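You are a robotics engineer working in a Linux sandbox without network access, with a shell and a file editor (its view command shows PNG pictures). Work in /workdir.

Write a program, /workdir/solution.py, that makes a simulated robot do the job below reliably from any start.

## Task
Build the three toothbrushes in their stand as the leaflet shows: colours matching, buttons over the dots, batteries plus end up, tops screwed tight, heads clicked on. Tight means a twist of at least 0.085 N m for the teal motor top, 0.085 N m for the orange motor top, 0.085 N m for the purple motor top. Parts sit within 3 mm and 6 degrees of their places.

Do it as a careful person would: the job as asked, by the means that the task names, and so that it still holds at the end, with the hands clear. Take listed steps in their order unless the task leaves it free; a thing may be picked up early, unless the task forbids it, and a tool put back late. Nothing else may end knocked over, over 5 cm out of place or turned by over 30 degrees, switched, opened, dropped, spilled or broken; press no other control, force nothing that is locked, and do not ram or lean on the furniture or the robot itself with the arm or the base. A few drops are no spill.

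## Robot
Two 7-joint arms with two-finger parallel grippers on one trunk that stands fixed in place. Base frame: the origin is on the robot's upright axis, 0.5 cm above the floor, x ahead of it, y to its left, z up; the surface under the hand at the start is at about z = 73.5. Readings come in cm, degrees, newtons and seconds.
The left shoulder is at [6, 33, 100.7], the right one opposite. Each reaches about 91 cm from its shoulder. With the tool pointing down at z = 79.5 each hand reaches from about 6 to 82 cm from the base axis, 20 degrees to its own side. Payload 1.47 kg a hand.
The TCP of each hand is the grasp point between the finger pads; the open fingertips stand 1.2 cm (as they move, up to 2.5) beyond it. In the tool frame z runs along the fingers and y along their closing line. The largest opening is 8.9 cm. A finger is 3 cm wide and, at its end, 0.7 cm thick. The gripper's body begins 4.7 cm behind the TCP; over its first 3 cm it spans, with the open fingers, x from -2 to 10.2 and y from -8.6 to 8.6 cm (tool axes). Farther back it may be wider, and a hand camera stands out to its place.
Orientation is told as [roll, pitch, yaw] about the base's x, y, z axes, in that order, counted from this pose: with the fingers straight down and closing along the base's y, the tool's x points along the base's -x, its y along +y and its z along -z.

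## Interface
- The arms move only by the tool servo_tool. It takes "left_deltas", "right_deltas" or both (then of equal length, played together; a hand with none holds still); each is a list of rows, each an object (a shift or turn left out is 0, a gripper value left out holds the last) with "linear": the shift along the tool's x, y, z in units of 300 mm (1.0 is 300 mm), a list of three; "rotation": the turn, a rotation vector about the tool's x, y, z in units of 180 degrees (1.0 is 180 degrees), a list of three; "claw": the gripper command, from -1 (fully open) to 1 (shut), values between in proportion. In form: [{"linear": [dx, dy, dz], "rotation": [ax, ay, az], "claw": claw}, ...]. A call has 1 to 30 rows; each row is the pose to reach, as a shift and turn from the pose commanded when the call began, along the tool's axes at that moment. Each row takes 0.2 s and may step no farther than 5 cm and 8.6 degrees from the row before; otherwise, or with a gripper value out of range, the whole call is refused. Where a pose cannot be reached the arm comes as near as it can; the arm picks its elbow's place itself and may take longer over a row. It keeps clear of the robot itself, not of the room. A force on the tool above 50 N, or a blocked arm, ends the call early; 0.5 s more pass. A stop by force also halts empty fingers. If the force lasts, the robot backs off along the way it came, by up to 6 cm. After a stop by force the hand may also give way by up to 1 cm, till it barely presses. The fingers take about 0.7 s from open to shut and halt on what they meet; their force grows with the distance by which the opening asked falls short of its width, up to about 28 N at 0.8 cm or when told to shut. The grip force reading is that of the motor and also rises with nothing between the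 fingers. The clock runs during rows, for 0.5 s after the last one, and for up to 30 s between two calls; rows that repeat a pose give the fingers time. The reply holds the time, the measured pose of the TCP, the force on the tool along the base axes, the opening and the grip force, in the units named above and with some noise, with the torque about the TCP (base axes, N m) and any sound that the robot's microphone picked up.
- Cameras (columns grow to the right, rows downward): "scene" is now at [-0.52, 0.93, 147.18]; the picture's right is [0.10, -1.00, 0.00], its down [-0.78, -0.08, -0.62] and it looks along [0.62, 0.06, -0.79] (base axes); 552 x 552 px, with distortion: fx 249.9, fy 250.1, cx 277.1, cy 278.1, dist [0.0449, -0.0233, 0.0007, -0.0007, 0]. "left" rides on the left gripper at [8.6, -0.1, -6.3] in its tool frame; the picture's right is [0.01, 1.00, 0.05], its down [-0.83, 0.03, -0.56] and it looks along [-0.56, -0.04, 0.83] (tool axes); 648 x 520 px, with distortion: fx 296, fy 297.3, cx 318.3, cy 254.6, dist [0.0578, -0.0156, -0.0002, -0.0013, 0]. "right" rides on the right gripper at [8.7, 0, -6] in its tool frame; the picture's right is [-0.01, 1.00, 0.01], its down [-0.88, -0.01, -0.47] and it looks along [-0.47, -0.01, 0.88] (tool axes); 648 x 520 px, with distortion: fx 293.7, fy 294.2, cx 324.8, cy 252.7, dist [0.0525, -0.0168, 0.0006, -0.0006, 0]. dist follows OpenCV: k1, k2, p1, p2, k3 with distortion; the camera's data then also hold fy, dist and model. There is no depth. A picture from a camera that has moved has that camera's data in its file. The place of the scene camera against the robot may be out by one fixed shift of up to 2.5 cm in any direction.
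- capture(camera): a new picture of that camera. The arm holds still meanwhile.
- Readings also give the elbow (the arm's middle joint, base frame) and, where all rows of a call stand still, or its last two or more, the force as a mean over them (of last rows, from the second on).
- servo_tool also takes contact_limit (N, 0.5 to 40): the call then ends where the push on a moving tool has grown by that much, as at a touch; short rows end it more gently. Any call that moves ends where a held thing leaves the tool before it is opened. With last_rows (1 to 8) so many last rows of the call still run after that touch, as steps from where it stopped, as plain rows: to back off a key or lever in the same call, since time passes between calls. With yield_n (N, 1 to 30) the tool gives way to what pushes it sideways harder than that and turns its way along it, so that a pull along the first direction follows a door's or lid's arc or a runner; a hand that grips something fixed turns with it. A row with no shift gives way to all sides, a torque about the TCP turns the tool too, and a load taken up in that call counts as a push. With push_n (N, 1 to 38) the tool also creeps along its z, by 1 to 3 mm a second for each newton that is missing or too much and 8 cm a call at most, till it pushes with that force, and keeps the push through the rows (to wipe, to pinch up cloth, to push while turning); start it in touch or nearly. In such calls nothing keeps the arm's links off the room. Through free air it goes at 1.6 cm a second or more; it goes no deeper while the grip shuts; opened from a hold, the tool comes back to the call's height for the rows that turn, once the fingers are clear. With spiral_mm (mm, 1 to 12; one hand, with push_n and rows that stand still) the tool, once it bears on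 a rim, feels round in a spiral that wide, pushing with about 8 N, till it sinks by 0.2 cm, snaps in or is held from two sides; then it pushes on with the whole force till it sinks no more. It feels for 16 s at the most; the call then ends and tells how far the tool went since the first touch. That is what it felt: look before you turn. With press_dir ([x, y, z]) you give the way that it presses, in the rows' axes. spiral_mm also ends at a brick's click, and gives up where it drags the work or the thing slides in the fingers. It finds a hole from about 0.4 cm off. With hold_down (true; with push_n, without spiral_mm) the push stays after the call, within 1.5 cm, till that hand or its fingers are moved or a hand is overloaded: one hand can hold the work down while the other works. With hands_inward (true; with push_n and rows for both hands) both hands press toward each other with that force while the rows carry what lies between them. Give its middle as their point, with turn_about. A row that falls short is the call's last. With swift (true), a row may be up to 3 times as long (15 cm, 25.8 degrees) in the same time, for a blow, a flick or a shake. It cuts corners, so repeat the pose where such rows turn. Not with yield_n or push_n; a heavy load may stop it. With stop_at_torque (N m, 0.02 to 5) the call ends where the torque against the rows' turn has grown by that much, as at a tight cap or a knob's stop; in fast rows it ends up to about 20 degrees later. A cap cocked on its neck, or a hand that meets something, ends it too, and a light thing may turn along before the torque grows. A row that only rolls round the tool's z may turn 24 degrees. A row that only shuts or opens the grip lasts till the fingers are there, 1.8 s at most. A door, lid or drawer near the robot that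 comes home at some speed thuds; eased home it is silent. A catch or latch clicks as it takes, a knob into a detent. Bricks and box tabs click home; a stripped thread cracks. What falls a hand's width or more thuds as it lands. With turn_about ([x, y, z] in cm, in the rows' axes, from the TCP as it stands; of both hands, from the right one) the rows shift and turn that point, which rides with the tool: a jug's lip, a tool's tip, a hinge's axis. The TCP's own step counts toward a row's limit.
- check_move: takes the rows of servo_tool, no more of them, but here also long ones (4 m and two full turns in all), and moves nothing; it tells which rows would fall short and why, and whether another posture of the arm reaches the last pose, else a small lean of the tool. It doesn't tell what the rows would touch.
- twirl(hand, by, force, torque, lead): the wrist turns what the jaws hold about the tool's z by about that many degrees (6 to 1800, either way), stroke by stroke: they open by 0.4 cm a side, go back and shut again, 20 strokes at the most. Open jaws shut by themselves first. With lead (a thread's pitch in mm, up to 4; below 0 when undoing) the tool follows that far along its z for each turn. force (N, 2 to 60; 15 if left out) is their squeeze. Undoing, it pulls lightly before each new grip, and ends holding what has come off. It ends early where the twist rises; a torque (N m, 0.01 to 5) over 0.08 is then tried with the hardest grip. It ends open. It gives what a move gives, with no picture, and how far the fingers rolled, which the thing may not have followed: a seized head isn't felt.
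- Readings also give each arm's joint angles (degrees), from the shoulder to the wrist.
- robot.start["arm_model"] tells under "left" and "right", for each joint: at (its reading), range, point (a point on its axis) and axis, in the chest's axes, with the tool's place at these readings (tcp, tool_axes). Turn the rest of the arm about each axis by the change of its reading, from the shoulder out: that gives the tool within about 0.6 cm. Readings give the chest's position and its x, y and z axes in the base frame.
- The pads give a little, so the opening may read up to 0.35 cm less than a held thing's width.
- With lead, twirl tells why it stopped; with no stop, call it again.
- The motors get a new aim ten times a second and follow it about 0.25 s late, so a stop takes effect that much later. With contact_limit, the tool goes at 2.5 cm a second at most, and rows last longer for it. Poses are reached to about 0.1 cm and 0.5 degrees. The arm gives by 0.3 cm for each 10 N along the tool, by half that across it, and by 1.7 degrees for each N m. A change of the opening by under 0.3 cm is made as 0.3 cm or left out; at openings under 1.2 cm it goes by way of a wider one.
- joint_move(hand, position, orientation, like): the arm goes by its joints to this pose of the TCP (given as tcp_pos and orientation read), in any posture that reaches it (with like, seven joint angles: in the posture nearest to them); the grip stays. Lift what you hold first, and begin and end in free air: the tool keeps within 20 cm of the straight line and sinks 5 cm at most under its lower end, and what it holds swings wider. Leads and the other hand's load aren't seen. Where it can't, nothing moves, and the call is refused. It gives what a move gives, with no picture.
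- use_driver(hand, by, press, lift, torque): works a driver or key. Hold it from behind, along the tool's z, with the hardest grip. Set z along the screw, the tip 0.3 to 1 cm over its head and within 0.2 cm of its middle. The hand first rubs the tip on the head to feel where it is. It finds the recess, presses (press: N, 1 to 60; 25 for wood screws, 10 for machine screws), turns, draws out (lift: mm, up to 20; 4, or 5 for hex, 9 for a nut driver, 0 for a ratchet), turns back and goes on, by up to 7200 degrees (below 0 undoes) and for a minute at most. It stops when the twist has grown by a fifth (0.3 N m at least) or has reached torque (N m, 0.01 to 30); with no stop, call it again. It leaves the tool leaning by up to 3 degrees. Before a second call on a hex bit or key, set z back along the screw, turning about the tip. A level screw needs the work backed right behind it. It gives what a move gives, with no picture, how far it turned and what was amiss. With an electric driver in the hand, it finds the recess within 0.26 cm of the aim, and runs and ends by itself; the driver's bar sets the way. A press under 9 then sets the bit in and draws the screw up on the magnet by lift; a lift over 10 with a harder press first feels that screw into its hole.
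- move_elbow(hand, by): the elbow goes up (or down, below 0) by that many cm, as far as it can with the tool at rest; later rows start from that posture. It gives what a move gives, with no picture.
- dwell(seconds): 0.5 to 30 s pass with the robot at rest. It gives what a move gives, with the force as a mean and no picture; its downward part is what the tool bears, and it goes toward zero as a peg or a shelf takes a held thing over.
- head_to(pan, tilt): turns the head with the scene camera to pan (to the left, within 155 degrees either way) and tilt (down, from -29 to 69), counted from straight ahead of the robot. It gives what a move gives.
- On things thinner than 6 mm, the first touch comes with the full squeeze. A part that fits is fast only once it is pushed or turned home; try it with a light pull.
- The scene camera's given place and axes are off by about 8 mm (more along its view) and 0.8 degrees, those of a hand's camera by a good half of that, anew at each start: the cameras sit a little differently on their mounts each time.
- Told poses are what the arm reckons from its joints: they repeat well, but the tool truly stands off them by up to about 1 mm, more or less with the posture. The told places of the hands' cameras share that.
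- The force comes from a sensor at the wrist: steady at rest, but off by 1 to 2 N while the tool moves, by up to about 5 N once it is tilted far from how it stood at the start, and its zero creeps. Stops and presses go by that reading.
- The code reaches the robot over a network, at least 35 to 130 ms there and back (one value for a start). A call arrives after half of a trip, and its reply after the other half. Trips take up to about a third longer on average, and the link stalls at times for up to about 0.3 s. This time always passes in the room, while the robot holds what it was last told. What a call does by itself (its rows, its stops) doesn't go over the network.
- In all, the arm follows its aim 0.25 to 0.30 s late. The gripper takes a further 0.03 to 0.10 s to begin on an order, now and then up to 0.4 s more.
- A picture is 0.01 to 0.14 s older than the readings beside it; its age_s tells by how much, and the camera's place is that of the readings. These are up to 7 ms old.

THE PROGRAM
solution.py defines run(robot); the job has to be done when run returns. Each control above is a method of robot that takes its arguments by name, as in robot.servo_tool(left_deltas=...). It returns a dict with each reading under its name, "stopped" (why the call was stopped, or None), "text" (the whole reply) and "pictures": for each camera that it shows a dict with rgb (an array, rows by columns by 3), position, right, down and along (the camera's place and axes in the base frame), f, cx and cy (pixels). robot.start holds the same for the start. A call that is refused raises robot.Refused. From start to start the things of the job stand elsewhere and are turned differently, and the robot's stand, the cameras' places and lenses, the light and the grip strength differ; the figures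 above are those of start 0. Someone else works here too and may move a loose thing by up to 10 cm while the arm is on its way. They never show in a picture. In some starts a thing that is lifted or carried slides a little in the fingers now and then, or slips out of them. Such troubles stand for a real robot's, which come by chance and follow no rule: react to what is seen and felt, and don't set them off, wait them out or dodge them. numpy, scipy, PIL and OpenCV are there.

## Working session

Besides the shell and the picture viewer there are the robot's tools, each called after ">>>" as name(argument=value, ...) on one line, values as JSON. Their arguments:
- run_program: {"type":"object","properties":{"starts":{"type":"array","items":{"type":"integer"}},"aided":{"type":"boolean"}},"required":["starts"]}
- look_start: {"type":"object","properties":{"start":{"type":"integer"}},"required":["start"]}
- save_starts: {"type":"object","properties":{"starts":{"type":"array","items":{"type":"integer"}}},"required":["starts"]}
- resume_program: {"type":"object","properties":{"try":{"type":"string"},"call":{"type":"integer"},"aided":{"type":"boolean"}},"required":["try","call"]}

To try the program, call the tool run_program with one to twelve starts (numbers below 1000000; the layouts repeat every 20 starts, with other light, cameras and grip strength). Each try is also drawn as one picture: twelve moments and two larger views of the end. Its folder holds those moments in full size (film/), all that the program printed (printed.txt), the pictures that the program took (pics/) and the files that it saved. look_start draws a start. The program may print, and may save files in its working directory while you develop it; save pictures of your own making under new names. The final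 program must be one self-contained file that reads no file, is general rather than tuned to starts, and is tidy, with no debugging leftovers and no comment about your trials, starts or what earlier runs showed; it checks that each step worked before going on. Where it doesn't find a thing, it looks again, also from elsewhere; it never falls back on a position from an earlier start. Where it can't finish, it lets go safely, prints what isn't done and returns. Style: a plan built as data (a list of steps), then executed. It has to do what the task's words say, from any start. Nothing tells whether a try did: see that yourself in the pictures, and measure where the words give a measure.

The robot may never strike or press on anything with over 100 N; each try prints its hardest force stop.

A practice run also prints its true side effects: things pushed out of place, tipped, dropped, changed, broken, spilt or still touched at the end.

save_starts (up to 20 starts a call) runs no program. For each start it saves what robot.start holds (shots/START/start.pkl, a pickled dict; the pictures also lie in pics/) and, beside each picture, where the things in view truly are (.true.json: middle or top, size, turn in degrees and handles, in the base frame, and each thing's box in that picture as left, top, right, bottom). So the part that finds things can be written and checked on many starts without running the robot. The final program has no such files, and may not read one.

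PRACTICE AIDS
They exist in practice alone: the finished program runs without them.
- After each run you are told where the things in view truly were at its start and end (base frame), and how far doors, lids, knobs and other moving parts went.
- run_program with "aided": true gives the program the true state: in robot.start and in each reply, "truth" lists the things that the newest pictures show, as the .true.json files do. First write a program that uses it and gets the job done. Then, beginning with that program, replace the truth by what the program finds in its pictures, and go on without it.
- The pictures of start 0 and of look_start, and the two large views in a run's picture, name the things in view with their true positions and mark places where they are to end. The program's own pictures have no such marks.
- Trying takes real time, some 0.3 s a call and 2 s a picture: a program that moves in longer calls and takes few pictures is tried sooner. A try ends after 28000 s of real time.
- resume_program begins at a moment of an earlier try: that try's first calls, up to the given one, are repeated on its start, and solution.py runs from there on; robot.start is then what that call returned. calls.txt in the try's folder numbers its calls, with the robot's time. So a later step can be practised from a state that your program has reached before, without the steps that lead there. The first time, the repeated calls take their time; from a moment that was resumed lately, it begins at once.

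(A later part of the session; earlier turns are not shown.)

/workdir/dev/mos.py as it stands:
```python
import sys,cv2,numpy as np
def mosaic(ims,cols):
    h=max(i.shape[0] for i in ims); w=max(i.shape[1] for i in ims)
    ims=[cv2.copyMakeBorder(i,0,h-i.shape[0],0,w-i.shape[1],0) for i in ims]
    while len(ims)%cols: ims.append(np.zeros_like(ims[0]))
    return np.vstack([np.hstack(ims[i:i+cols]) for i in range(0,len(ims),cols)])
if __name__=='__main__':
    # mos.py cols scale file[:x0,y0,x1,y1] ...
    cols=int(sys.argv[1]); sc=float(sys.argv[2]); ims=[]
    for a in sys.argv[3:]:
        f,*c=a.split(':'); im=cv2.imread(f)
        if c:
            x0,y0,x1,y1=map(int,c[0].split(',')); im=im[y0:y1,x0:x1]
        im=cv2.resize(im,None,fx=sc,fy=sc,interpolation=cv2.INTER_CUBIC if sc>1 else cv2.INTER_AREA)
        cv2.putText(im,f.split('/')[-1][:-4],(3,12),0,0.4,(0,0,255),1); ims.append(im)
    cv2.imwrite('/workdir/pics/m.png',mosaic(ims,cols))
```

>>> run_program(starts=[0,1,2,3,4,5,6,7,8,9], aided=true)

```text
start 0: the program ran to its end; ended at 158 s after 121 calls; force stops 0; side effects: none; picture: runs/017_start0/film.png
truly, at the start (base frame, cm): toothbrush stand middle [58.6, 8.7, 75.3], turned -81.0 degrees; teal toothbrush handle middle [43.6, 8.9, 77.1], turned 4.0 degrees; toothbrush battery middle [61.6, 34.9, 76.0], turned -151.0 degrees; orange toothbrush handle middle [68.9, 23.9, 77.1], turned -70.0 degrees; toothbrush battery middle [67.5, 42.7, 76.0], turned 0.0 degrees; purple toothbrush handle middle [37.8, 19.2, 77.1], turned 69.0 degrees; toothbrush battery middle [70.6, 6.8, 76.0], turned -31.0 degrees; teal motor top middle [75.4, -26.8, 74.6], turned 76.0 degrees; teal brush head middle [63.1, -15.0, 78.0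], turned -80.0 degrees; orange motor top middle [70.0, 16.1, 74.7], turned 131.0 degrees; orange brush head middle [63.4, -10.0, 78.0], turned -90.0 degrees; purple motor top middle [55.6, -28.7, 74.7], turned -143.0 degrees; purple brush head middle [65.0, -21.3, 78.0], turned -99.0 degrees; battery block middle [54.0, 34.7, 74.4], turned -73.0 degrees; peg block middle [63.9, -15.7, 74.7], turned -85.0 degrees
truly, at the end (base frame, cm): toothbrush stand middle [58.6, 8.7, 75.3], turned -81.0 degrees; teal toothbrush handle middle [43.6, 8.9, 77.1], turned 4.0 degrees; toothbrush battery middle [61.6, 34.9, 76.0], turned -151.0 degrees; orange toothbrush handle middle [68.9, 23.9, 77.1], turned -70.0 degrees; toothbrush battery middle [67.5, 42.7, 76.0], turned 0.0 degrees; purple toothbrush handle middle [37.8, 19.2, 77.1], turned 69.0 degrees; toothbrush battery middle [70.6, 6.8, 76.0], turned -31.0 degrees; teal motor top middle [75.4, -26.8, 74.6], turned 76.0 degrees; teal brush head middle [63.1, -15.0, 78.0], turned -80.0 degrees; orange motor top middle [70.0, 16.1, 74.7], turned 131.0 degrees; orange brush head middle [63.4, -10.0, 78.0], turned -90.0 degrees; purple motor top middle [55.6, -28.7, 74.7], turned -143.0 degrees; purple brush head middle [65.0, -21.3, 78.0], turned -99.0 degrees; battery block middle [54.0, 34.7, 74.4], turned -73.0 degrees

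start 1: the program ran to its end; ended at 155 s after 118 calls; force stops 0; side effects: none; picture: runs/017_start1/film.png
truly, at the start (base frame, cm): toothbrush stand middle [56.6, 14.8, 76.3], turned 167.0 degrees; teal toothbrush handle middle [45.9, 35.9, 78.2], turned -178.0 degrees; toothbrush battery middle [54.4, 46.2, 77.0], turned 26.0 degrees; orange toothbrush handle middle [69.2, 27.3, 78.2], turned 119.0 degrees; toothbrush battery middle [37.7, 19.9, 77.0], turned 50.0 degrees; purple toothbrush handle middle [42.0, -4.6, 78.2], turned -76.0 degrees; toothbrush battery middle [40.4, 27.2, 77.0], turned 9.0 degrees; teal motor top middle [60.1, 5.2, 75.7], turned -105.0 degrees; teal brush head middle [48.3, -18.1, 79.1], turned -102.0 degrees; orange motor top middle [49.8, -4.5, 75.7], turned 166.0 degrees; orange brush head middle [46.5, -26.6, 79.1], turned -106.0 degrees; purple motor top middle [66.4, -33.3, 75.7], turned 47.0 degrees; purple brush head middle [45.2, -23.4, 79.1], turned -107.0 degrees; battery block middle [55.5, 33.6, 75.4], turned -100.0 degrees; peg block middle [46.6, -21.7, 75.7], turned -110.0 degrees
truly, at the end (base frame, cm): toothbrush stand middle [56.6, 14.8, 76.3], turned 167.0 degrees; teal toothbrush handle middle [45.9, 35.9, 78.2], turned -178.0 degrees; toothbrush battery middle [54.4, 46.2, 77.0], turned 26.0 degrees; orange toothbrush handle middle [69.2, 27.3, 78.2], turned 119.0 degrees; toothbrush battery middle [37.7, 19.9, 77.0], turned 50.0 degrees; purple toothbrush handle middle [42.0, -4.6, 78.2], turned -76.0 degrees; toothbrush battery middle [40.4, 27.2, 77.0], turned 9.0 degrees; teal motor top middle [60.1, 5.2, 75.7], turned -105.0 degrees; teal brush head middle [48.3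, -18.1, 79.1], turned -102.0 degrees; orange motor top middle [49.8, -4.5, 75.7], turned 166.0 degrees; orange brush head middle [46.5, -26.6, 79.1], turned -106.0 degrees; purple motor top middle [66.4, -33.3, 75.7], turned 47.0 degrees; purple brush head middle [45.2, -23.4, 79.1], turned -107.0 degrees; battery block middle [55.5, 33.6, 75.4], turned -100.0 degrees; peg block middle [46.6, -21.7, 75.7], turned -110.0 degrees

start 2: the program ran to its end; ended at 162 s after 121 calls; force stops 0; side effects: none; picture: runs/017_start2/film.png
truly, at the start (base frame, cm): toothbrush stand middle [56.9, -9.4, 75.0], turned 178.0 degrees; teal toothbrush handle middle [33.1, -3.5, 76.8], turned -103.0 degrees; toothbrush battery middle [40.2, 6.6, 75.7], turned -43.0 degrees; orange toothbrush handle middle [41.3, -26.9, 76.8], turned -54.0 degrees; toothbrush battery middle [38.7, -5.8, 75.7], turned 120.0 degrees; purple toothbrush handle middle [58.8, 23.8, 76.8], turned -54.0 degrees; toothbrush battery middle [54.1, 21.3, 75.7], turned -39.0 degrees; teal motor top middle [58.4, -42.3, 74.3], turned 82.0 degrees; teal brush head middle [46.5, -42.6, 77.8], turned -114.0 degrees; orange motor top middle [51.1, -28.1, 74.3], turned 176.0 degrees; orange brush head middle [44.7, -45.4, 77.8], turned -101.0 degrees; purple motor top middle [47.9, -56.8, 74.3], turned 136.0 degrees; purple brush head middle [47.2, -35.5, 77.8], turned -91.0 degrees; peg block middle [47.4, -40.4, 74.5], turned -103.0 degrees; battery block middle [55.1, 6.5, 74.1], turned 135.0 degrees
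truly, at the end (base frame, cm): toothbrush stand middle [56.9, -9.4, 75.0], turned 178.0 degrees; teal toothbrush handle middle [33.1, -3.5, 76.8], turned -103.0 degrees; toothbrush battery middle [40.2, 6.6, 75.7], turned -43.0 degrees; orange toothbrush handle middle [41.3, -26.9, 76.8], turned -54.0 degrees; toothbrush battery middle [38.7, -5.8, 75.7], turned 120.0 degrees; purple toothbrush handle middle [58.8, 23.8, 76.8], turned -54.0 degrees; toothbrush battery middle [54.1, 21.3, 75.7], turned -39.0 degrees; teal motor top middle [58.4, -42.3, 74.3], turned 82.0 degrees; teal brush head middle [46.5, -42.6, 77.8], turned -114.0 degrees; orange motor top middle [51.1, -28.1, 74.3], turned 176.0 degrees; orange brush head middle [44.7, -45.4, 77.8], turned -101.0 degrees; purple motor top middle [47.9, -56.8, 74.3], turned 136.0 degrees; purple brush head middle [47.2, -35.5, 77.8], turned -91.0 degrees; peg block middle [47.4, -40.4, 74.5], turned -103.0 degrees

start 3: the program ran to its end; ended at 154 s after 119 calls; force stops 0; side effects: none; picture: runs/017_start3/film.png
truly, at the start (base frame, cm): toothbrush stand middle [53.3, -8.6, 75.1], turned -14.0 degrees; teal toothbrush handle middle [52.0, 13.5, 76.8], turned -5.0 degrees; toothbrush battery middle [77.3, 26.5, 75.7], turned 139.0 degrees; orange toothbrush handle middle [48.1, 34.2, 76.8], turned 156.0 degrees; toothbrush battery middle [45.7, 19.0, 75.7], turned -175.0 degrees; purple toothbrush handle middle [76.2, 22.0, 76.8], turned -155.0 degrees; toothbrush battery middle [71.4, 10.9, 75.7], turned 158.0 degrees; teal motor top middle [39.6, -35.0, 74.4], turned 174.0 degrees; teal brush head middle [60.9, -20.9, 77.7], turned -126.0 degrees; orange motor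 top middle [45.0, -28.2, 74.5], turned 148.0 degrees; orange brush head middle [59.6, -25.0, 77.7], turned -128.0 degrees; purple motor top middle [76.5, -11.7, 74.5], turned 142.0 degrees; purple brush head middle [55.7, -28.7, 77.7], turned -127.0 degrees; peg block middle [58.8, -27.0, 74.5], turned -123.0 degrees; battery block middle [65.7, 21.8, 74.2], turned -54.0 degrees
truly, at the end (base frame, cm): toothbrush stand middle [53.3, -8.6, 75.1], turned -14.0 degrees; teal toothbrush handle middle [52.0, 13.5, 76.8], turned -5.0 degrees; toothbrush battery middle [77.3, 26.5, 75.7], turned 139.0 degrees; orange toothbrush handle middle [48.1, 34.2, 76.8], turned 156.0 degrees; toothbrush battery middle [45.7, 19.0, 75.7], turned -175.0 degrees; purple toothbrush handle middle [76.2, 22.0, 76.8], turned -155.0 degrees; toothbrush battery middle [71.4, 10.9, 75.7], turned 158.0 degrees; teal motor top middle [39.6, -35.0, 74.4], turned 174.0 degrees; teal brush head middle [60.9, -20.9, 77.7], turned -126.0 degrees; orange motor top middle [45.0, -28.2, 74.5], turned 148.0 degrees; orange brush head middle [59.6, -25.0, 77.7], turned -128.0 degrees; purple motor top middle [76.5, -11.7, 74.5], turned 142.0 degrees; purple brush head middle [55.7, -28.7, 77.7], turned -127.0 degrees; peg block middle [58.8, -27.0, 74.5], turned -123.0 degrees

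start 4: the program ran to its end; ended at 154 s after 120 calls; force stops 0; side effects: none; picture: runs/017_start4/film.png
truly, at the start (base frame, cm): toothbrush stand middle [47.4, -4.5, 76.6], turned 101.0 degrees; teal toothbrush handle middle [63.2, -16.4, 78.6], turned 119.0 degrees; toothbrush battery middle [66.0, 0.4, 77.4], turned -125.0 degrees; orange toothbrush handle middle [50.9, 25.2, 78.6], turned -35.0 degrees; toothbrush battery middle [70.0, 23.7, 77.4], turned 94.0 degrees; purple toothbrush handle middle [61.6, 7.5, 78.6], turned 41.0 degrees; toothbrush battery middle [59.8, 36.3, 77.4], turned 87.0 degrees; teal motor top middle [42.2, -37.4, 75.9], turned 172.0 degrees; teal brush head middle [51.2, -24.5, 79.6], turned -87.0 degrees; orange motor top middle [44.6, -26.3, 75.9], turned 171.0 degrees; orange brush head middle [57.7, -34.5, 79.6], turned -36.0 degrees; purple motor top middle [71.9, -16.5, 75.9], turned -97.0 degrees; purple brush head middle [52.7, -29.8, 79.6], turned -69.0 degrees; peg block middle [54.8, -29.7, 76.0], turned -74.0 degrees; battery block middle [62.6, 22.9, 75.6], turned -65.0 degrees
truly, at the end (base frame, cm): toothbrush stand middle [47.4, -4.5, 76.6], turned 101.0 degrees; teal toothbrush handle middle [63.2, -16.4, 78.6], turned 119.0 degrees; toothbrush battery middle [66.0, 0.4, 77.4], turned -125.0 degrees; orange toothbrush handle middle [50.9, 25.2, 78.6], turned -35.0 degrees; toothbrush battery middle [70.0, 23.7, 77.4], turned 94.0 degrees; purple toothbrush handle middle [61.6, 7.5, 78.6], turned 41.0 degrees; toothbrush battery middle [59.8, 36.3, 77.4], turned 87.0 degrees; teal motor top middle [42.2, -37.4, 75.9], turned 172.0 degrees; teal brush head middle [51.2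, -24.5, 79.6], turned -87.0 degrees; orange motor top middle [44.6, -26.3, 75.9], turned 171.0 degrees; orange brush head middle [57.7, -34.5, 79.6], turned -36.0 degrees; purple motor top middle [71.9, -16.5, 75.9], turned -97.0 degrees; purple brush head middle [52.7, -29.8, 79.6], turned -69.0 degrees; peg block middle [54.8, -29.7, 76.0], turned -74.0 degrees

start 5: the program ran to its end; ended at 166 s after 120 calls; force stops 0; side effects: none; picture: runs/017_start5/film.png
truly, at the start (base frame, cm): toothbrush stand middle [34.1, -11.9, 74.9], turned -52.0 degrees; teal toothbrush handle middle [43.6, 26.6, 76.8], turned -9.0 degrees; toothbrush battery middle [31.6, 31.8, 75.6], turned -45.0 degrees; orange toothbrush handle middle [32.5, 19.0, 76.8], turned -7.0 degrees; toothbrush battery middle [25.6, 11.5, 75.6], turned 179.0 degrees; purple toothbrush handle middle [36.3, 24.2, 76.8], turned -38.0 degrees; toothbrush battery middle [37.5, 16.1, 75.6], turned 80.0 degrees; teal motor top middle [32.7, -31.0, 74.2], turned -135.0 degrees; teal brush head middle [51.2, -28.1, 77.7], turned -113.0 degrees; orange motor top middle [53.9, -4.1, 74.2], turned -127.0 degrees; orange brush head middle [53.1, -25.5, 77.7], turned -108.0 degrees; purple motor top middle [53.1, -15.7, 74.2], turned -110.0 degrees; purple brush head middle [51.3, -31.6, 77.7], turned -131.0 degrees; peg block middle [51.4, -28.2, 74.2], turned -113.0 degrees; battery block middle [54.1, 16.4, 73.9], turned -81.0 degrees; leaflet middle [72.5, 1.5, 86.3], turned -90.0 degrees
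truly, at the end (base frame, cm): toothbrush stand middle [34.1, -11.9, 74.9], turned -52.0 degrees; teal toothbrush handle middle [43.6, 26.6, 76.8], turned -9.0 degrees; toothbrush battery middle [31.6, 31.8, 75.6], turned -45.0 degrees; orange toothbrush handle middle [32.5, 19.0, 76.8], turned -7.0 degrees; toothbrush battery middle [25.6, 11.5, 75.6], turned 179.0 degrees; purple toothbrush handle middle [36.3, 24.2, 76.8], turned -38.0 degrees; toothbrush battery middle [37.5, 16.1, 75.6], turned 80.0 degrees; teal motor top middle [32.7, -31.0, 74.2], turned -135.0 degrees; teal brush head middle [51.2, -28.1, 77.7], turned -113.0 degrees; orange motor top middle [53.9, -4.1, 74.2], turned -127.0 degrees; orange brush head middle [53.1, -25.5, 77.7], turned -108.0 degrees; purple motor top middle [53.1, -15.7, 74.2], turned -110.0 degrees; purple brush head middle [51.3, -31.6, 77.7], turned -131.0 degrees; peg block middle [51.4, -28.2, 74.2], turned -113.0 degrees

start 6: the program ran to its end; ended at 153 s after 117 calls; force stops 0; side effects: none; picture: runs/017_start6/film.png
truly, at the start (base frame, cm): toothbrush stand middle [36.5, 1.4, 75.8], turned 104.0 degrees; teal toothbrush handle middle [52.0, 37.6, 77.7], turned -158.0 degrees; toothbrush battery middle [48.6, 4.7, 76.5], turned 96.0 degrees; orange toothbrush handle middle [50.8, -2.3, 77.7], turned -151.0 degrees; toothbrush battery middle [39.9, 27.9, 76.5], turned 18.0 degrees; purple toothbrush handle middle [54.1, -5.7, 77.7], turned 137.0 degrees; toothbrush battery middle [45.9, -5.1, 76.5], turned -157.0 degrees; teal motor top middle [49.5, -18.8, 75.2], turned -132.0 degrees; teal brush head middle [60.1, -22.6, 78.7], turned -88.0 degrees; orange motor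 top middle [48.6, 12.0, 75.2], turned 15.0 degrees; orange brush head middle [60.0, -12.5, 78.7], turned -93.0 degrees; purple motor top middle [55.2, -36.1, 75.2], turned 47.0 degrees; purple brush head middle [61.6, -15.2, 78.7], turned -88.0 degrees; battery block middle [51.3, 23.6, 74.9], turned -85.0 degrees; peg block middle [61.7, -18.1, 75.3], turned -89.0 degrees; leaflet middle [80.8, -11.5, 87.3], turned -77.0 degrees
truly, at the end (base frame, cm): toothbrush stand middle [36.5, 1.4, 75.8], turned 104.0 degrees; teal toothbrush handle middle [52.0, 37.6, 77.7], turned -158.0 degrees; toothbrush battery middle [48.6, 4.7, 76.5], turned 96.0 degrees; orange toothbrush handle middle [50.8, -2.3, 77.7], turned -151.0 degrees; toothbrush battery middle [39.9, 27.9, 76.5], turned 18.0 degrees; purple toothbrush handle middle [54.1, -5.7, 77.7], turned 137.0 degrees; toothbrush battery middle [45.9, -5.1, 76.5], turned -157.0 degrees; teal motor top middle [49.5, -18.8, 75.2], turned -132.0 degrees; teal brush head middle [60.1, -22.6, 78.7], turned -88.0 degrees; orange motor top middle [48.6, 12.0, 75.2], turned 15.0 degrees; orange brush head middle [60.0, -12.5, 78.7], turned -93.0 degrees; purple motor top middle [55.2, -36.1, 75.2], turned 47.0 degrees; purple brush head middle [61.6, -15.2, 78.7], turned -88.0 degrees; battery block middle [51.3, 23.6, 74.9], turned -85.0 degrees

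start 7: the program ran to its end; ended at 156 s after 118 calls; force stops 0; side effects: none; picture: runs/017_start7/film.png
truly, at the start (base frame, cm): toothbrush stand middle [57.9, 1.8, 76.1], turned 69.0 degrees; teal toothbrush handle middle [41.9, 18.4, 77.9], turned -100.0 degrees; toothbrush battery middle [52.8, 23.2, 76.8], turned 96.0 degrees; orange toothbrush handle middle [46.4, 3.5, 77.9], turned 137.0 degrees; toothbrush battery middle [41.2, 28.1, 76.8], turned 128.0 degrees; purple toothbrush handle middle [67.6, 1.6, 77.9], turned 8.0 degrees; toothbrush battery middle [70.3, 29.5, 76.8], turned -13.0 degrees; teal motor top middle [58.7, -32.5, 75.5], turned -149.0 degrees; teal brush head middle [76.8, -11.9, 78.8], turned -117.0 degrees; orange motor top middle [59.5, -16.0, 75.5], turned -163.0 degrees; orange brush head middle [72.9, -22.1, 78.8], turned -107.0 degrees; purple motor top middle [51.1, -26.2, 75.5], turned -44.0 degrees; purple brush head middle [75.5, -14.8, 78.8], turned -119.0 degrees; battery block middle [53.8, 29.8, 75.2], turned -34.0 degrees
truly, at the end (base frame, cm): toothbrush stand middle [52.2, -4.9, 76.1], turned 69.0 degrees; teal toothbrush handle middle [41.9, 18.4, 77.9], turned -100.0 degrees; toothbrush battery middle [52.8, 23.2, 76.8], turned 96.0 degrees; orange toothbrush handle middle [46.4, 3.5, 77.9], turned 137.0 degrees; toothbrush battery middle [41.2, 28.1, 76.8], turned 128.0 degrees; purple toothbrush handle middle [67.6, 1.6, 77.9], turned 8.0 degrees; toothbrush battery middle [70.3, 29.5, 76.8], turned -13.0 degrees; teal motor top middle [58.7, -32.5, 75.5], turned -149.0 degrees; teal brush head middle [76.8, -11.9, 78.8], turned -117.0 degrees; orange motor top middle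 [59.5, -16.0, 75.5], turned -163.0 degrees; orange brush head middle [72.9, -22.1, 78.8], turned -107.0 degrees; purple motor top middle [51.1, -26.2, 75.5], turned -44.0 degrees; purple brush head middle [75.5, -14.8, 78.8], turned -119.0 degrees; battery block middle [53.8, 29.8, 75.2], turned -34.0 degrees

start 8: the program ran to its end; ended at 160 s after 119 calls; force stops 0; side effects: none; picture: runs/017_start8/film.png
truly, at the start (base frame, cm): toothbrush stand middle [61.0, -3.1, 74.9], turned -61.0 degrees; teal toothbrush handle middle [44.8, 9.5, 76.7], turned 51.0 degrees; toothbrush battery middle [35.3, 17.1, 75.6], turned 47.0 degrees; orange toothbrush handle middle [49.2, 11.2, 76.7], turned 28.0 degrees; toothbrush battery middle [63.4, 10.6, 75.6], turned -39.0 degrees; purple toothbrush handle middle [38.3, -6.0, 76.7], turned -60.0 degrees; toothbrush battery middle [46.8, -6.3, 75.6], turned 91.0 degrees; teal motor top middle [53.4, -16.7, 74.3], turned -76.0 degrees; teal brush head middle [53.6, -23.0, 77.7], turned -79.0 degrees; orange motor top middle [72.8, -43.2, 74.3], turned 84.0 degrees; orange brush head middle [59.5, -31.4, 77.7], turned -71.0 degrees; purple motor top middle [42.6, -38.1, 74.3], turned -71.0 degrees; purple brush head middle [58.5, -27.4, 77.7], turned -54.0 degrees; peg block middle [57.5, -28.8, 74.4], turned -70.0 degrees; battery block middle [64.9, 23.9, 75.5], turned -76.0 degrees
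truly, at the end (base frame, cm): toothbrush stand middle [61.0, -3.1, 74.9], turned -61.0 degrees; teal toothbrush handle middle [44.8, 9.5, 76.7], turned 51.0 degrees; toothbrush battery middle [35.3, 17.1, 75.6], turned 47.0 degrees; orange toothbrush handle middle [49.2, 11.2, 76.7], turned 28.0 degrees; toothbrush battery middle [63.4, 10.6, 75.6], turned -39.0 degrees; purple toothbrush handle middle [38.3, -6.0, 76.7], turned -60.0 degrees; toothbrush battery middle [46.8, -6.3, 75.6], turned 91.0 degrees; teal motor top middle [53.4, -16.7, 74.3], turned -76.0 degrees; teal brush head middle [53.6, -23.0, 77.7], turned -79.0 degrees; orange motor top middle [72.8, -43.2, 74.3], turned 84.0 degrees; orange brush head middle [59.5, -31.4, 77.7], turned -71.0 degrees; purple motor top middle [42.6, -38.1, 74.3], turned -71.0 degrees; purple brush head middle [58.5, -27.4, 77.7], turned -54.0 degrees; peg block middle [57.5, -28.8, 74.4], turned -70.0 degrees

start 9: the program ran to its end; ended at 160 s after 120 calls; force stops 0; side effects: none; picture: runs/017_start9/film.png
truly, at the start (base frame, cm): toothbrush stand middle [62.0, 0.1, 75.4], turned -92.0 degrees; teal toothbrush handle middle [81.4, -0.1, 77.3], turned -2.0 degrees; toothbrush battery middle [76.0, 9.4, 76.1], turned 100.0 degrees; orange toothbrush handle middle [38.6, 28.2, 77.3], turned 73.0 degrees; toothbrush battery middle [44.3, -4.8, 76.1], turned -159.0 degrees; purple toothbrush handle middle [75.4, -4.9, 77.3], turned -39.0 degrees; toothbrush battery middle [49.1, 1.5, 76.1], turned -97.0 degrees; teal motor top middle [61.3, -41.2, 74.7], turned -60.0 degrees; teal brush head middle [70.8, -17.4, 78.2], turned -65.0 degrees; orange motor top middle [51.0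, -8.0, 74.8], turned 17.0 degrees; orange brush head middle [70.8, -20.8, 78.2], turned -62.0 degrees; purple motor top middle [55.3, -18.2, 74.8], turned -9.0 degrees; purple brush head middle [74.3, -22.3, 78.2], turned -81.0 degrees; battery block middle [62.0, 26.4, 74.5], turned -84.0 degrees; peg block middle [72.6, -19.4, 74.8], turned -76.0 degrees
truly, at the end (base frame, cm): toothbrush stand middle [62.0, 0.1, 75.4], turned -92.0 degrees; teal toothbrush handle middle [81.4, -0.1, 77.3], turned -2.0 degrees; toothbrush battery middle [76.0, 9.4, 76.1], turned 100.0 degrees; orange toothbrush handle middle [38.6, 28.2, 77.3], turned 73.0 degrees; toothbrush battery middle [44.3, -4.8, 76.1], turned -159.0 degrees; purple toothbrush handle middle [75.4, -4.9, 77.3], turned -39.0 degrees; toothbrush battery middle [49.1, 1.5, 76.1], turned -97.0 degrees; teal motor top middle [61.3, -41.2, 74.7], turned -60.0 degrees; teal brush head middle [70.8, -17.4, 78.2], turned -65.0 degrees; orange motor top middle [51.0, -8.0, 74.8], turned 17.0 degrees; orange brush head middle [70.8, -20.8, 78.2], turned -62.0 degrees; purple motor top middle [55.3, -18.2, 74.8], turned -9.0 degrees
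```

>>> run_program(starts=[10,11,12,13,14,15,16,17,18], aided=true)

```text
start 10: the program ran to its end; ended at 155 s after 118 calls; force stops 0; side effects: none; picture: runs/018_start10/film.png
truly, at the start (base frame, cm): toothbrush stand middle [45.6, -10.2, 75.9], turned 72.0 degrees; teal toothbrush handle middle [66.9, 41.2, 77.7], turned -179.0 degrees; toothbrush battery middle [47.1, 29.9, 76.6], turned 7.0 degrees; orange toothbrush handle middle [58.3, 30.7, 77.7], turned -132.0 degrees; toothbrush battery middle [70.6, 6.2, 76.6], turned -152.0 degrees; purple toothbrush handle middle [62.0, 5.2, 77.7], turned -145.0 degrees; toothbrush battery middle [68.2, 10.8, 76.6], turned -18.0 degrees; teal motor top middle [58.1, -10.8, 75.3], turned 70.0 degrees; teal brush head middle [56.0, -34.2, 78.7], turned -126.0 degrees; orange motor top middle [32.6, -18.4, 75.3], turned 91.0 degrees; orange brush head middle [57.0, -28.7, 78.7], turned -127.0 degrees; purple motor top middle [60.2, -5.3, 75.3], turned -8.0 degrees; purple brush head middle [60.6, -24.1, 78.7], turned -117.0 degrees; peg block middle [56.9, -29.9, 75.4], turned -115.0 degrees; battery block middle [65.0, 21.5, 75.0], turned -139.0 degrees
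truly, at the end (base frame, cm): toothbrush stand middle [45.6, -10.2, 75.9], turned 72.0 degrees; teal toothbrush handle middle [66.9, 41.2, 77.7], turned -179.0 degrees; toothbrush battery middle [47.1, 29.9, 76.6], turned 7.0 degrees; orange toothbrush handle middle [58.3, 30.7, 77.7], turned -132.0 degrees; toothbrush battery middle [70.6, 6.2, 76.6], turned -152.0 degrees; purple toothbrush handle middle [62.0, 5.2, 77.7], turned -145.0 degrees; toothbrush battery middle [68.2, 10.8, 76.6], turned -18.0 degrees; teal motor top middle [58.1, -10.8, 75.3], turned 70.0 degrees; teal brush head middle [56.0, -34.2, 78.7], turned -126.0 degrees; orange motor top middle [32.6, -18.4, 75.3], turned 91.0 degrees; orange brush head middle [57.0, -28.7, 78.7], turned -127.0 degrees; purple motor top middle [60.2, -5.3, 75.3], turned -8.0 degrees; purple brush head middle [60.6, -24.1, 78.7], turned -117.0 degrees; peg block middle [56.9, -29.9, 75.4], turned -115.0 degrees

start 11: the program ran to its end; ended at 165 s after 120 calls; force stops 0; side effects: none; picture: runs/018_start11/film.png
truly, at the start (base frame, cm): toothbrush stand middle [61.6, -7.0, 76.1], turned -18.0 degrees; teal toothbrush handle middle [86.4, 5.5, 78.0], turned 66.0 degrees; toothbrush battery middle [69.0, 27.3, 76.9], turned -72.0 degrees; orange toothbrush handle middle [64.4, 31.8, 78.0], turned -24.0 degrees; toothbrush battery middle [64.6, 3.2, 76.9], turned 129.0 degrees; purple toothbrush handle middle [57.4, 21.8, 78.0], turned 67.0 degrees; toothbrush battery middle [70.5, 15.6, 76.9], turned -35.0 degrees; teal motor top middle [82.3, -35.9, 75.5], turned -101.0 degrees; teal brush head middle [62.2, -27.5, 79.0], turned -125.0 degrees; orange motor top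 middle [51.1, -31.9, 75.5], turned 157.0 degrees; orange brush head middle [64.7, -21.5, 79.0], turned -123.0 degrees; purple motor top middle [74.6, -20.4, 75.5], turned -159.0 degrees; purple brush head middle [59.1, -30.3, 79.0], turned -118.0 degrees; peg block middle [62.7, -25.0, 75.6], turned -127.0 degrees
truly, at the end (base frame, cm): toothbrush stand middle [61.6, -7.0, 76.1], turned -18.0 degrees; teal toothbrush handle middle [86.4, 5.5, 78.0], turned 66.0 degrees; toothbrush battery middle [69.0, 27.3, 76.9], turned -72.0 degrees; orange toothbrush handle middle [64.4, 31.8, 78.0], turned -24.0 degrees; toothbrush battery middle [64.6, 3.2, 76.9], turned 129.0 degrees; purple toothbrush handle middle [57.4, 21.8, 78.0], turned 67.0 degrees; toothbrush battery middle [70.5, 15.6, 76.9], turned -35.0 degrees; teal motor top middle [82.3, -35.9, 75.5], turned -101.0 degrees; teal brush head middle [62.2, -27.5, 79.0], turned -125.0 degrees; orange motor top middle [51.1, -31.9, 75.5], turned 157.0 degrees; orange brush head middle [64.7, -21.5, 79.0], turned -123.0 degrees; purple motor top middle [74.6, -20.4, 75.5], turned -159.0 degrees; purple brush head middle [59.1, -30.3, 79.0], turned -118.0 degrees

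start 12: the program ran to its end; ended at 153 s after 120 calls; force stops 0; side effects: none; picture: runs/018_start12/film.png
truly, at the start (base frame, cm): toothbrush stand middle [51.8, -1.4, 75.3], turned -96.0 degrees; teal toothbrush handle middle [32.8, 0.7, 77.3], turned -66.0 degrees; toothbrush battery middle [67.5, 20.2, 76.0], turned -65.0 degrees; orange toothbrush handle middle [40.3, 1.2, 77.3], turned -71.0 degrees; toothbrush battery middle [35.5, 25.0, 76.0], turned -123.0 degrees; purple toothbrush handle middle [64.9, 6.8, 77.3], turned -8.0 degrees; toothbrush battery middle [53.8, 32.2, 76.0], turned -47.0 degrees; teal motor top middle [58.7, -15.5, 74.6], turned 140.0 degrees; teal brush head middle [58.9, -27.2, 78.2], turned -114.0 degrees; orange motor top middle [46.1, -43.4, 74.6], turned 68.0 degrees; orange brush head middle [58.4, -36.1, 78.2], turned -95.0 degrees; purple motor top middle [37.9, -6.0, 74.6], turned 157.0 degrees; purple brush head middle [59.4, -30.5, 78.2], turned -55.0 degrees; battery block middle [59.4, 23.9, 76.0], turned -107.0 degrees; peg block middle [58.1, -32.7, 74.6], turned -91.0 degrees
truly, at the end (base frame, cm): toothbrush stand middle [51.8, -1.4, 75.3], turned -96.0 degrees; teal toothbrush handle middle [32.8, 0.7, 77.3], turned -66.0 degrees; toothbrush battery middle [67.5, 20.2, 76.0], turned -65.0 degrees; orange toothbrush handle middle [40.3, 1.2, 77.3], turned -71.0 degrees; toothbrush battery middle [35.5, 25.0, 76.0], turned -123.0 degrees; purple toothbrush handle middle [64.9, 6.8, 77.3], turned -8.0 degrees; toothbrush battery middle [53.8, 32.2, 76.0], turned -47.0 degrees; teal motor top middle [58.7, -15.5, 74.6], turned 140.0 degrees; teal brush head middle [58.9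, -27.2, 78.2], turned -114.0 degrees; orange motor top middle [46.1, -43.4, 74.6], turned 68.0 degrees; orange brush head middle [58.4, -36.1, 78.2], turned -95.0 degrees; purple motor top middle [37.9, -6.0, 74.6], turned 157.0 degrees; purple brush head middle [59.4, -30.5, 78.2], turned -55.0 degrees; peg block middle [58.1, -32.7, 74.6], turned -91.0 degrees; battery block middle [59.4, 23.9, 76.0], turned -107.0 degrees

start 13: the program ran to its end; ended at 154 s after 118 calls; force stops 0; side effects: none; picture: runs/018_start13/film.png
truly, at the start (base frame, cm): toothbrush stand middle [49.6, -0.9, 76.2], turned 118.0 degrees; teal toothbrush handle middle [33.6, 22.6, 78.3], turned -104.0 degrees; toothbrush battery middle [38.1, 20.5, 77.0], turned -38.0 degrees; orange toothbrush handle middle [66.6, 3.7, 78.3], turned 90.0 degrees; toothbrush battery middle [45.5, 17.8, 77.0], turned 107.0 degrees; purple toothbrush handle middle [69.9, 21.6, 78.3], turned 158.0 degrees; toothbrush battery middle [53.6, 30.6, 77.0], turned 26.0 degrees; teal motor top middle [39.1, -20.1, 75.6], turned -148.0 degrees; teal brush head middle [72.8, -27.3, 79.2], turned -74.0 degrees; orange motor top middle [59.6, -38.1, 75.6], turned -159.0 degrees; orange brush head middle [69.7, -22.5, 79.2], turned -87.0 degrees; purple motor top middle [41.0, -27.7, 75.6], turned -128.0 degrees; purple brush head middle [71.6, -33.4, 79.2], turned -87.0 degrees; battery block middle [55.5, 20.2, 75.3], turned -60.0 degrees; peg block middle [72.2, -27.3, 75.6], turned -87.0 degrees; leaflet middle [86.1, -9.1, 87.6], turned -86.0 degrees
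truly, at the end (base frame, cm): toothbrush stand middle [49.6, -0.9, 76.2], turned 118.0 degrees; teal toothbrush handle middle [33.6, 22.6, 78.3], turned -104.0 degrees; toothbrush battery middle [38.1, 20.5, 77.0], turned -38.0 degrees; orange toothbrush handle middle [66.6, 3.7, 78.3], turned 90.0 degrees; toothbrush battery middle [45.5, 17.8, 77.0], turned 107.0 degrees; purple toothbrush handle middle [69.9, 21.6, 78.3], turned 158.0 degrees; toothbrush battery middle [53.6, 30.6, 77.0], turned 26.0 degrees; teal motor top middle [39.1, -20.1, 75.6], turned -148.0 degrees; teal brush head middle [72.8, -27.3, 79.2], turned -74.0 degrees; orange motor top middle [59.6, -38.1, 75.6], turned -159.0 degrees; orange brush head middle [69.7, -22.5, 79.2], turned -87.0 degrees; purple motor top middle [41.0, -27.7, 75.6], turned -128.0 degrees; purple brush head middle [71.6, -33.4, 79.2], turned -87.0 degrees; battery block middle [55.5, 20.2, 75.3], turned -60.0 degrees

start 14: the program ran to its end; ended at 156 s after 120 calls; force stops 0; side effects: none; picture: runs/018_start14/film.png
truly, at the start (base frame, cm): toothbrush stand middle [67.2, -14.8, 76.1], turned -155.0 degrees; teal toothbrush handle middle [50.9, 25.2, 78.0], turned -20.0 degrees; toothbrush battery middle [44.1, -7.7, 76.8], turned -120.0 degrees; orange toothbrush handle middle [54.9, 24.4, 78.0], turned 97.0 degrees; toothbrush battery middle [58.7, 8.3, 76.8], turned -122.0 degrees; purple toothbrush handle middle [41.8, 1.7, 78.0], turned -81.0 degrees; toothbrush battery middle [57.8, 14.9, 76.8], turned 96.0 degrees; teal motor top middle [46.8, -20.3, 75.5], turned -111.0 degrees; teal brush head middle [71.4, -40.9, 78.8], turned -54.0 degrees; orange motor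 top middle [66.3, -24.8, 75.5], turned 180.0 degrees; orange brush head middle [67.1, -36.9, 78.8], turned -57.0 degrees; purple motor top middle [56.8, -27.6, 75.5], turned 148.0 degrees; purple brush head middle [66.3, -31.1, 78.8], turned -61.0 degrees; peg block middle [68.5, -36.9, 75.5], turned -61.0 degrees
truly, at the end (base frame, cm): toothbrush stand middle [67.2, -14.8, 76.1], turned -155.0 degrees; teal toothbrush handle middle [50.9, 25.2, 78.0], turned -20.0 degrees; toothbrush battery middle [44.1, -7.7, 76.8], turned -120.0 degrees; orange toothbrush handle middle [54.9, 24.4, 78.0], turned 97.0 degrees; toothbrush battery middle [58.7, 8.3, 76.8], turned -122.0 degrees; purple toothbrush handle middle [41.8, 1.7, 78.0], turned -81.0 degrees; toothbrush battery middle [57.8, 14.9, 76.8], turned 96.0 degrees; teal motor top middle [46.8, -20.3, 75.5], turned -111.0 degrees; teal brush head middle [71.4, -40.9, 78.8], turned -54.0 degrees; orange motor top middle [66.3, -24.8, 75.5], turned 180.0 degrees; orange brush head middle [67.1, -36.9, 78.8], turned -57.0 degrees; purple motor top middle [56.8, -27.6, 75.5], turned 148.0 degrees; purple brush head middle [66.3, -31.1, 78.8], turned -61.0 degrees

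start 15: the program ran to its end; ended at 162 s after 118 calls; force stops 0; side effects: none; picture: runs/018_start15/film.png
truly, at the start (base frame, cm): toothbrush stand middle [46.8, 7.5, 75.2], turned -1.0 degrees; teal toothbrush handle middle [37.9, 22.6, 77.1], turned -74.0 degrees; toothbrush battery middle [42.6, 29.6, 75.9], turned -121.0 degrees; orange toothbrush handle middle [34.7, 42.1, 77.1], turned -93.0 degrees; toothbrush battery middle [58.3, 39.3, 75.9], turned -49.0 degrees; purple toothbrush handle middle [40.1, 36.7, 77.1], turned 43.0 degrees; toothbrush battery middle [58.5, 23.3, 75.9], turned 120.0 degrees; teal motor top middle [44.5, -7.7, 74.6], turned 8.0 degrees; teal brush head middle [44.1, -20.2, 78.0], turned -48.0 degrees; orange motor top middle [56.6, -14.2, 74.6], turned -172.0 degrees; orange brush head middle [45.2, -22.7, 78.0], turned -27.0 degrees; purple motor top middle [59.1, -20.5, 74.6], turned 39.0 degrees; purple brush head middle [39.1, -19.6, 78.0], turned -26.0 degrees; battery block middle [51.6, 30.8, 74.4], turned -80.0 degrees; peg block middle [42.6, -21.1, 74.7], turned -40.0 degrees; leaflet middle [77.6, 14.6, 86.8], turned -73.0 degrees
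truly, at the end (base frame, cm): toothbrush stand middle [46.8, 7.5, 75.2], turned -1.0 degrees; teal toothbrush handle middle [37.9, 22.6, 77.1], turned -74.0 degrees; toothbrush battery middle [42.6, 29.6, 75.9], turned -121.0 degrees; orange toothbrush handle middle [34.7, 42.1, 77.1], turned -93.0 degrees; toothbrush battery middle [58.3, 39.3, 75.9], turned -49.0 degrees; purple toothbrush handle middle [40.1, 36.7, 77.1], turned 43.0 degrees; toothbrush battery middle [58.5, 23.3, 75.9], turned 120.0 degrees; teal motor top middle [44.5, -7.7, 74.6], turned 8.0 degrees; teal brush head middle [44.1, -20.2, 78.0], turned -48.0 degrees; orange motor top middle [56.6, -14.2, 74.6], turned -172.0 degrees; orange brush head middle [45.2, -22.7, 78.0], turned -27.0 degrees; purple motor top middle [59.1, -20.5, 74.6], turned 39.0 degrees; purple brush head middle [39.1, -19.6, 78.0], turned -26.0 degrees; battery block middle [51.6, 30.8, 74.4], turned -80.0 degrees; peg block middle [42.6, -21.1, 74.7], turned -40.0 degrees

start 16: the program ran to its end; ended at 171 s after 119 calls; force stops 0; side effects: none; picture: runs/018_start16/film.png
truly, at the start (base frame, cm): toothbrush stand middle [62.7, -0.9, 75.2], turned -60.0 degrees; teal toothbrush handle middle [40.7, 27.7, 76.9], turned 154.0 degrees; toothbrush battery middle [40.5, 15.2, 75.8], turned -16.0 degrees; orange toothbrush handle middle [42.7, 19.7, 76.9], turned 46.0 degrees; toothbrush battery middle [52.3, 11.3, 75.8], turned 13.0 degrees; purple toothbrush handle middle [63.4, 32.9, 76.9], turned -91.0 degrees; toothbrush battery middle [33.5, 26.4, 75.8], turned 89.0 degrees; teal motor top middle [55.7, -47.7, 74.6], turned -152.0 degrees; teal brush head middle [43.4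, -14.7, 77.8], turned -50.0 degrees; orange motor top middle [66.0, -25.2, 74.6], turned 97.0 degrees; orange brush head middle [47.6, -21.3, 77.8], turned -28.0 degrees; purple motor top middle [46.7, 1.1, 74.6], turned 166.0 degrees; purple brush head middle [50.7, -23.5, 77.8], turned -71.0 degrees; peg block middle [48.4, -19.9, 74.7], turned -64.0 degrees; battery block middle [57.5, 25.2, 75.8], turned -40.0 degrees
truly, at the end (base frame, cm): toothbrush stand middle [62.7, -0.9, 75.2], turned -60.0 degrees; teal toothbrush handle middle [40.7, 27.7, 76.9], turned 154.0 degrees; toothbrush battery middle [40.5, 15.2, 75.8], turned -16.0 degrees; orange toothbrush handle middle [42.7, 19.7, 76.9], turned 46.0 degrees; toothbrush battery middle [52.3, 11.3, 75.8], turned 13.0 degrees; purple toothbrush handle middle [63.4, 32.9, 76.9], turned -91.0 degrees; toothbrush battery middle [33.5, 26.4, 75.8], turned 89.0 degrees; teal motor top middle [55.7, -47.7, 74.6], turned -152.0 degrees; teal brush head middle [43.4, -14.7, 77.8], turned -50.0 degrees; orange motor top middle [66.0, -25.2, 74.6], turned 97.0 degrees; orange brush head middle [47.6, -21.3, 77.8], turned -28.0 degrees; purple motor top middle [46.7, 1.1, 74.6], turned 166.0 degrees; purple brush head middle [50.7, -23.5, 77.8], turned -71.0 degrees; battery block middle [57.5, 25.2, 75.8], turned -40.0 degrees; peg block middle [48.4, -19.9, 74.7], turned -64.0 degrees

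start 17: the program ran to its end; ended at 155 s after 119 calls; force stops 0; side effects: none; picture: runs/018_start17/film.png
truly, at the start (base frame, cm): toothbrush stand middle [46.0, 7.0, 76.0], turned 175.0 degrees; teal toothbrush handle middle [47.6, -17.3, 77.8], turned -145.0 degrees; toothbrush battery middle [66.4, 32.8, 76.7], turned 12.0 degrees; orange toothbrush handle middle [49.2, 36.8, 77.8], turned -59.0 degrees; toothbrush battery middle [68.8, -6.9, 76.7], turned 126.0 degrees; purple toothbrush handle middle [33.2, 19.5, 77.8], turned -104.0 degrees; toothbrush battery middle [43.0, -1.0, 76.7], turned -132.0 degrees; teal motor top middle [53.5, -2.7, 75.5], turned 96.0 degrees; teal brush head middle [55.4, -21.7, 78.7], turned -73.0 degrees; orange motor top middle [33.7, -14.8, 75.4], turned -136.0 degrees; orange brush head middle [59.8, -24.6, 78.7], turned -55.0 degrees; purple motor top middle [41.5, -23.1, 75.5], turned 106.0 degrees; purple brush head middle [63.4, -30.9, 78.7], turned -29.0 degrees; peg block middle [60.8, -25.6, 75.5], turned -55.0 degrees; battery block middle [61.3, 24.9, 75.2], turned -37.0 degrees; leaflet middle [86.2, 5.0, 87.6], turned -88.0 degrees
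truly, at the end (base frame, cm): toothbrush stand middle [46.0, 7.0, 76.0], turned 175.0 degrees; teal toothbrush handle middle [47.6, -17.3, 77.8], turned -145.0 degrees; toothbrush battery middle [66.4, 32.8, 76.7], turned 12.0 degrees; orange toothbrush handle middle [49.2, 36.8, 77.8], turned -59.0 degrees; toothbrush battery middle [68.8, -6.9, 76.7], turned 126.0 degrees; purple toothbrush handle middle [33.2, 19.5, 77.8], turned -104.0 degrees; toothbrush battery middle [43.0, -1.0, 76.7], turned -132.0 degrees; teal motor top middle [53.5, -2.7, 75.5], turned 96.0 degrees; teal brush head middle [55.4, -21.7, 78.7], turned -73.0 degrees; orange motor top middle [33.7, -14.8, 75.4], turned -136.0 degrees; orange brush head middle [59.8, -24.6, 78.7], turned -55.0 degrees; purple motor top middle [41.5, -23.1, 75.5], turned 106.0 degrees; purple brush head middle [63.4, -30.9, 78.7], turned -29.0 degrees; peg block middle [60.8, -25.6, 75.5], turned -55.0 degrees

start 18: the program ran to its end; ended at 162 s after 119 calls; force stops 0; side effects: none; picture: runs/018_start18/film.png
truly, at the start (base frame, cm): toothbrush stand middle [49.8, -20.4, 76.2], turned -125.0 degrees; teal toothbrush handle middle [64.4, -13.8, 78.2], turned -91.0 degrees; toothbrush battery middle [62.5, -2.7, 77.0], turned 79.0 degrees; orange toothbrush handle middle [41.8, 25.3, 78.2], turned 5.0 degrees; toothbrush battery middle [51.5, -3.0, 77.0], turned 171.0 degrees; purple toothbrush handle middle [35.1, 10.7, 78.2], turned 123.0 degrees; toothbrush battery middle [64.9, 3.8, 77.0], turned 85.0 degrees; teal motor top middle [61.4, -32.9, 75.6], turned 66.0 degrees; teal brush head middle [52.9, -34.4, 79.2], turned -77.0 degrees; orange motor top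 middle [35.8, -36.5, 75.6], turned 175.0 degrees; orange brush head middle [48.1, -42.9, 79.2], turned -118.0 degrees; purple motor top middle [33.1, -23.3, 75.6], turned -48.0 degrees; purple brush head middle [51.1, -39.5, 79.2], turned -84.0 degrees; battery block middle [50.8, 9.7, 75.3], turned -105.0 degrees; peg block middle [51.3, -40.5, 75.7], turned -115.0 degrees; leaflet middle [77.3, -24.3, 87.6], turned -94.0 degrees
truly, at the end (base frame, cm): toothbrush stand middle [49.8, -20.4, 76.2], turned -125.0 degrees; teal toothbrush handle middle [64.4, -13.8, 78.2], turned -91.0 degrees; toothbrush battery middle [62.5, -2.7, 77.0], turned 79.0 degrees; orange toothbrush handle middle [41.8, 25.3, 78.2], turned 5.0 degrees; toothbrush battery middle [51.5, -3.0, 77.0], turned 171.0 degrees; purple toothbrush handle middle [35.1, 10.7, 78.2], turned 123.0 degrees; toothbrush battery middle [64.9, 3.8, 77.0], turned 85.0 degrees; teal motor top middle [61.4, -32.9, 75.6], turned 66.0 degrees; teal brush head middle [52.9, -34.4, 79.2], turned -77.0 degrees; orange motor top middle [35.8, -36.5, 75.6], turned 175.0 degrees; orange brush head middle [48.1, -42.9, 79.2], turned -118.0 degrees; purple motor top middle [33.1, -23.3, 75.6], turned -48.0 degrees; purple brush head middle [51.1, -39.5, 79.2], turned -84.0 degrees; peg block middle [51.3, -40.5, 75.7], turned -115.0 degrees
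```

```bash
cd /workdir; for i in 0 1 2 3 4 5 6 7 8 9; do cat runs/017_start$i/dbg.txt; done; cat runs/018*/dbg.txt; cd runs/017_start7/pics; python3 /workdir/dev/mos.py 6 0.42 $(ls *.png | tail -36)
```

```text
[121 158s] real s 147.47 cpu 2.47
[118 155s] real s 145.23 cpu 2.38
[121 162s] real s 152.45 cpu 2.54
[119 154s] real s 149.47 cpu 2.49
[120 154s] real s 148.24 cpu 2.51
[120 166s] real s 154.37 cpu 2.54
[117 153s] real s 146.60 cpu 2.53
[118 156s] real s 148.24 cpu 2.47
[119 160s] real s 148.93 cpu 2.59
[120 160s] real s 152.71 cpu 2.48
[118 155s] real s 148.80 cpu 2.88
[120 165s] real s 158.75 cpu 2.69
[120 153s] real s 147.02 cpu 3.06
[118 154s] real s 153.61 cpu 2.92
[120 156s] real s 152.77 cpu 3.02
[118 162s] real s 156.25 cpu 2.71
[119 171s] real s 159.85 cpu 2.87
[119 155s] real s 150.53 cpu 2.83
[119 162s] real s 155.97 cpu 2.84
```

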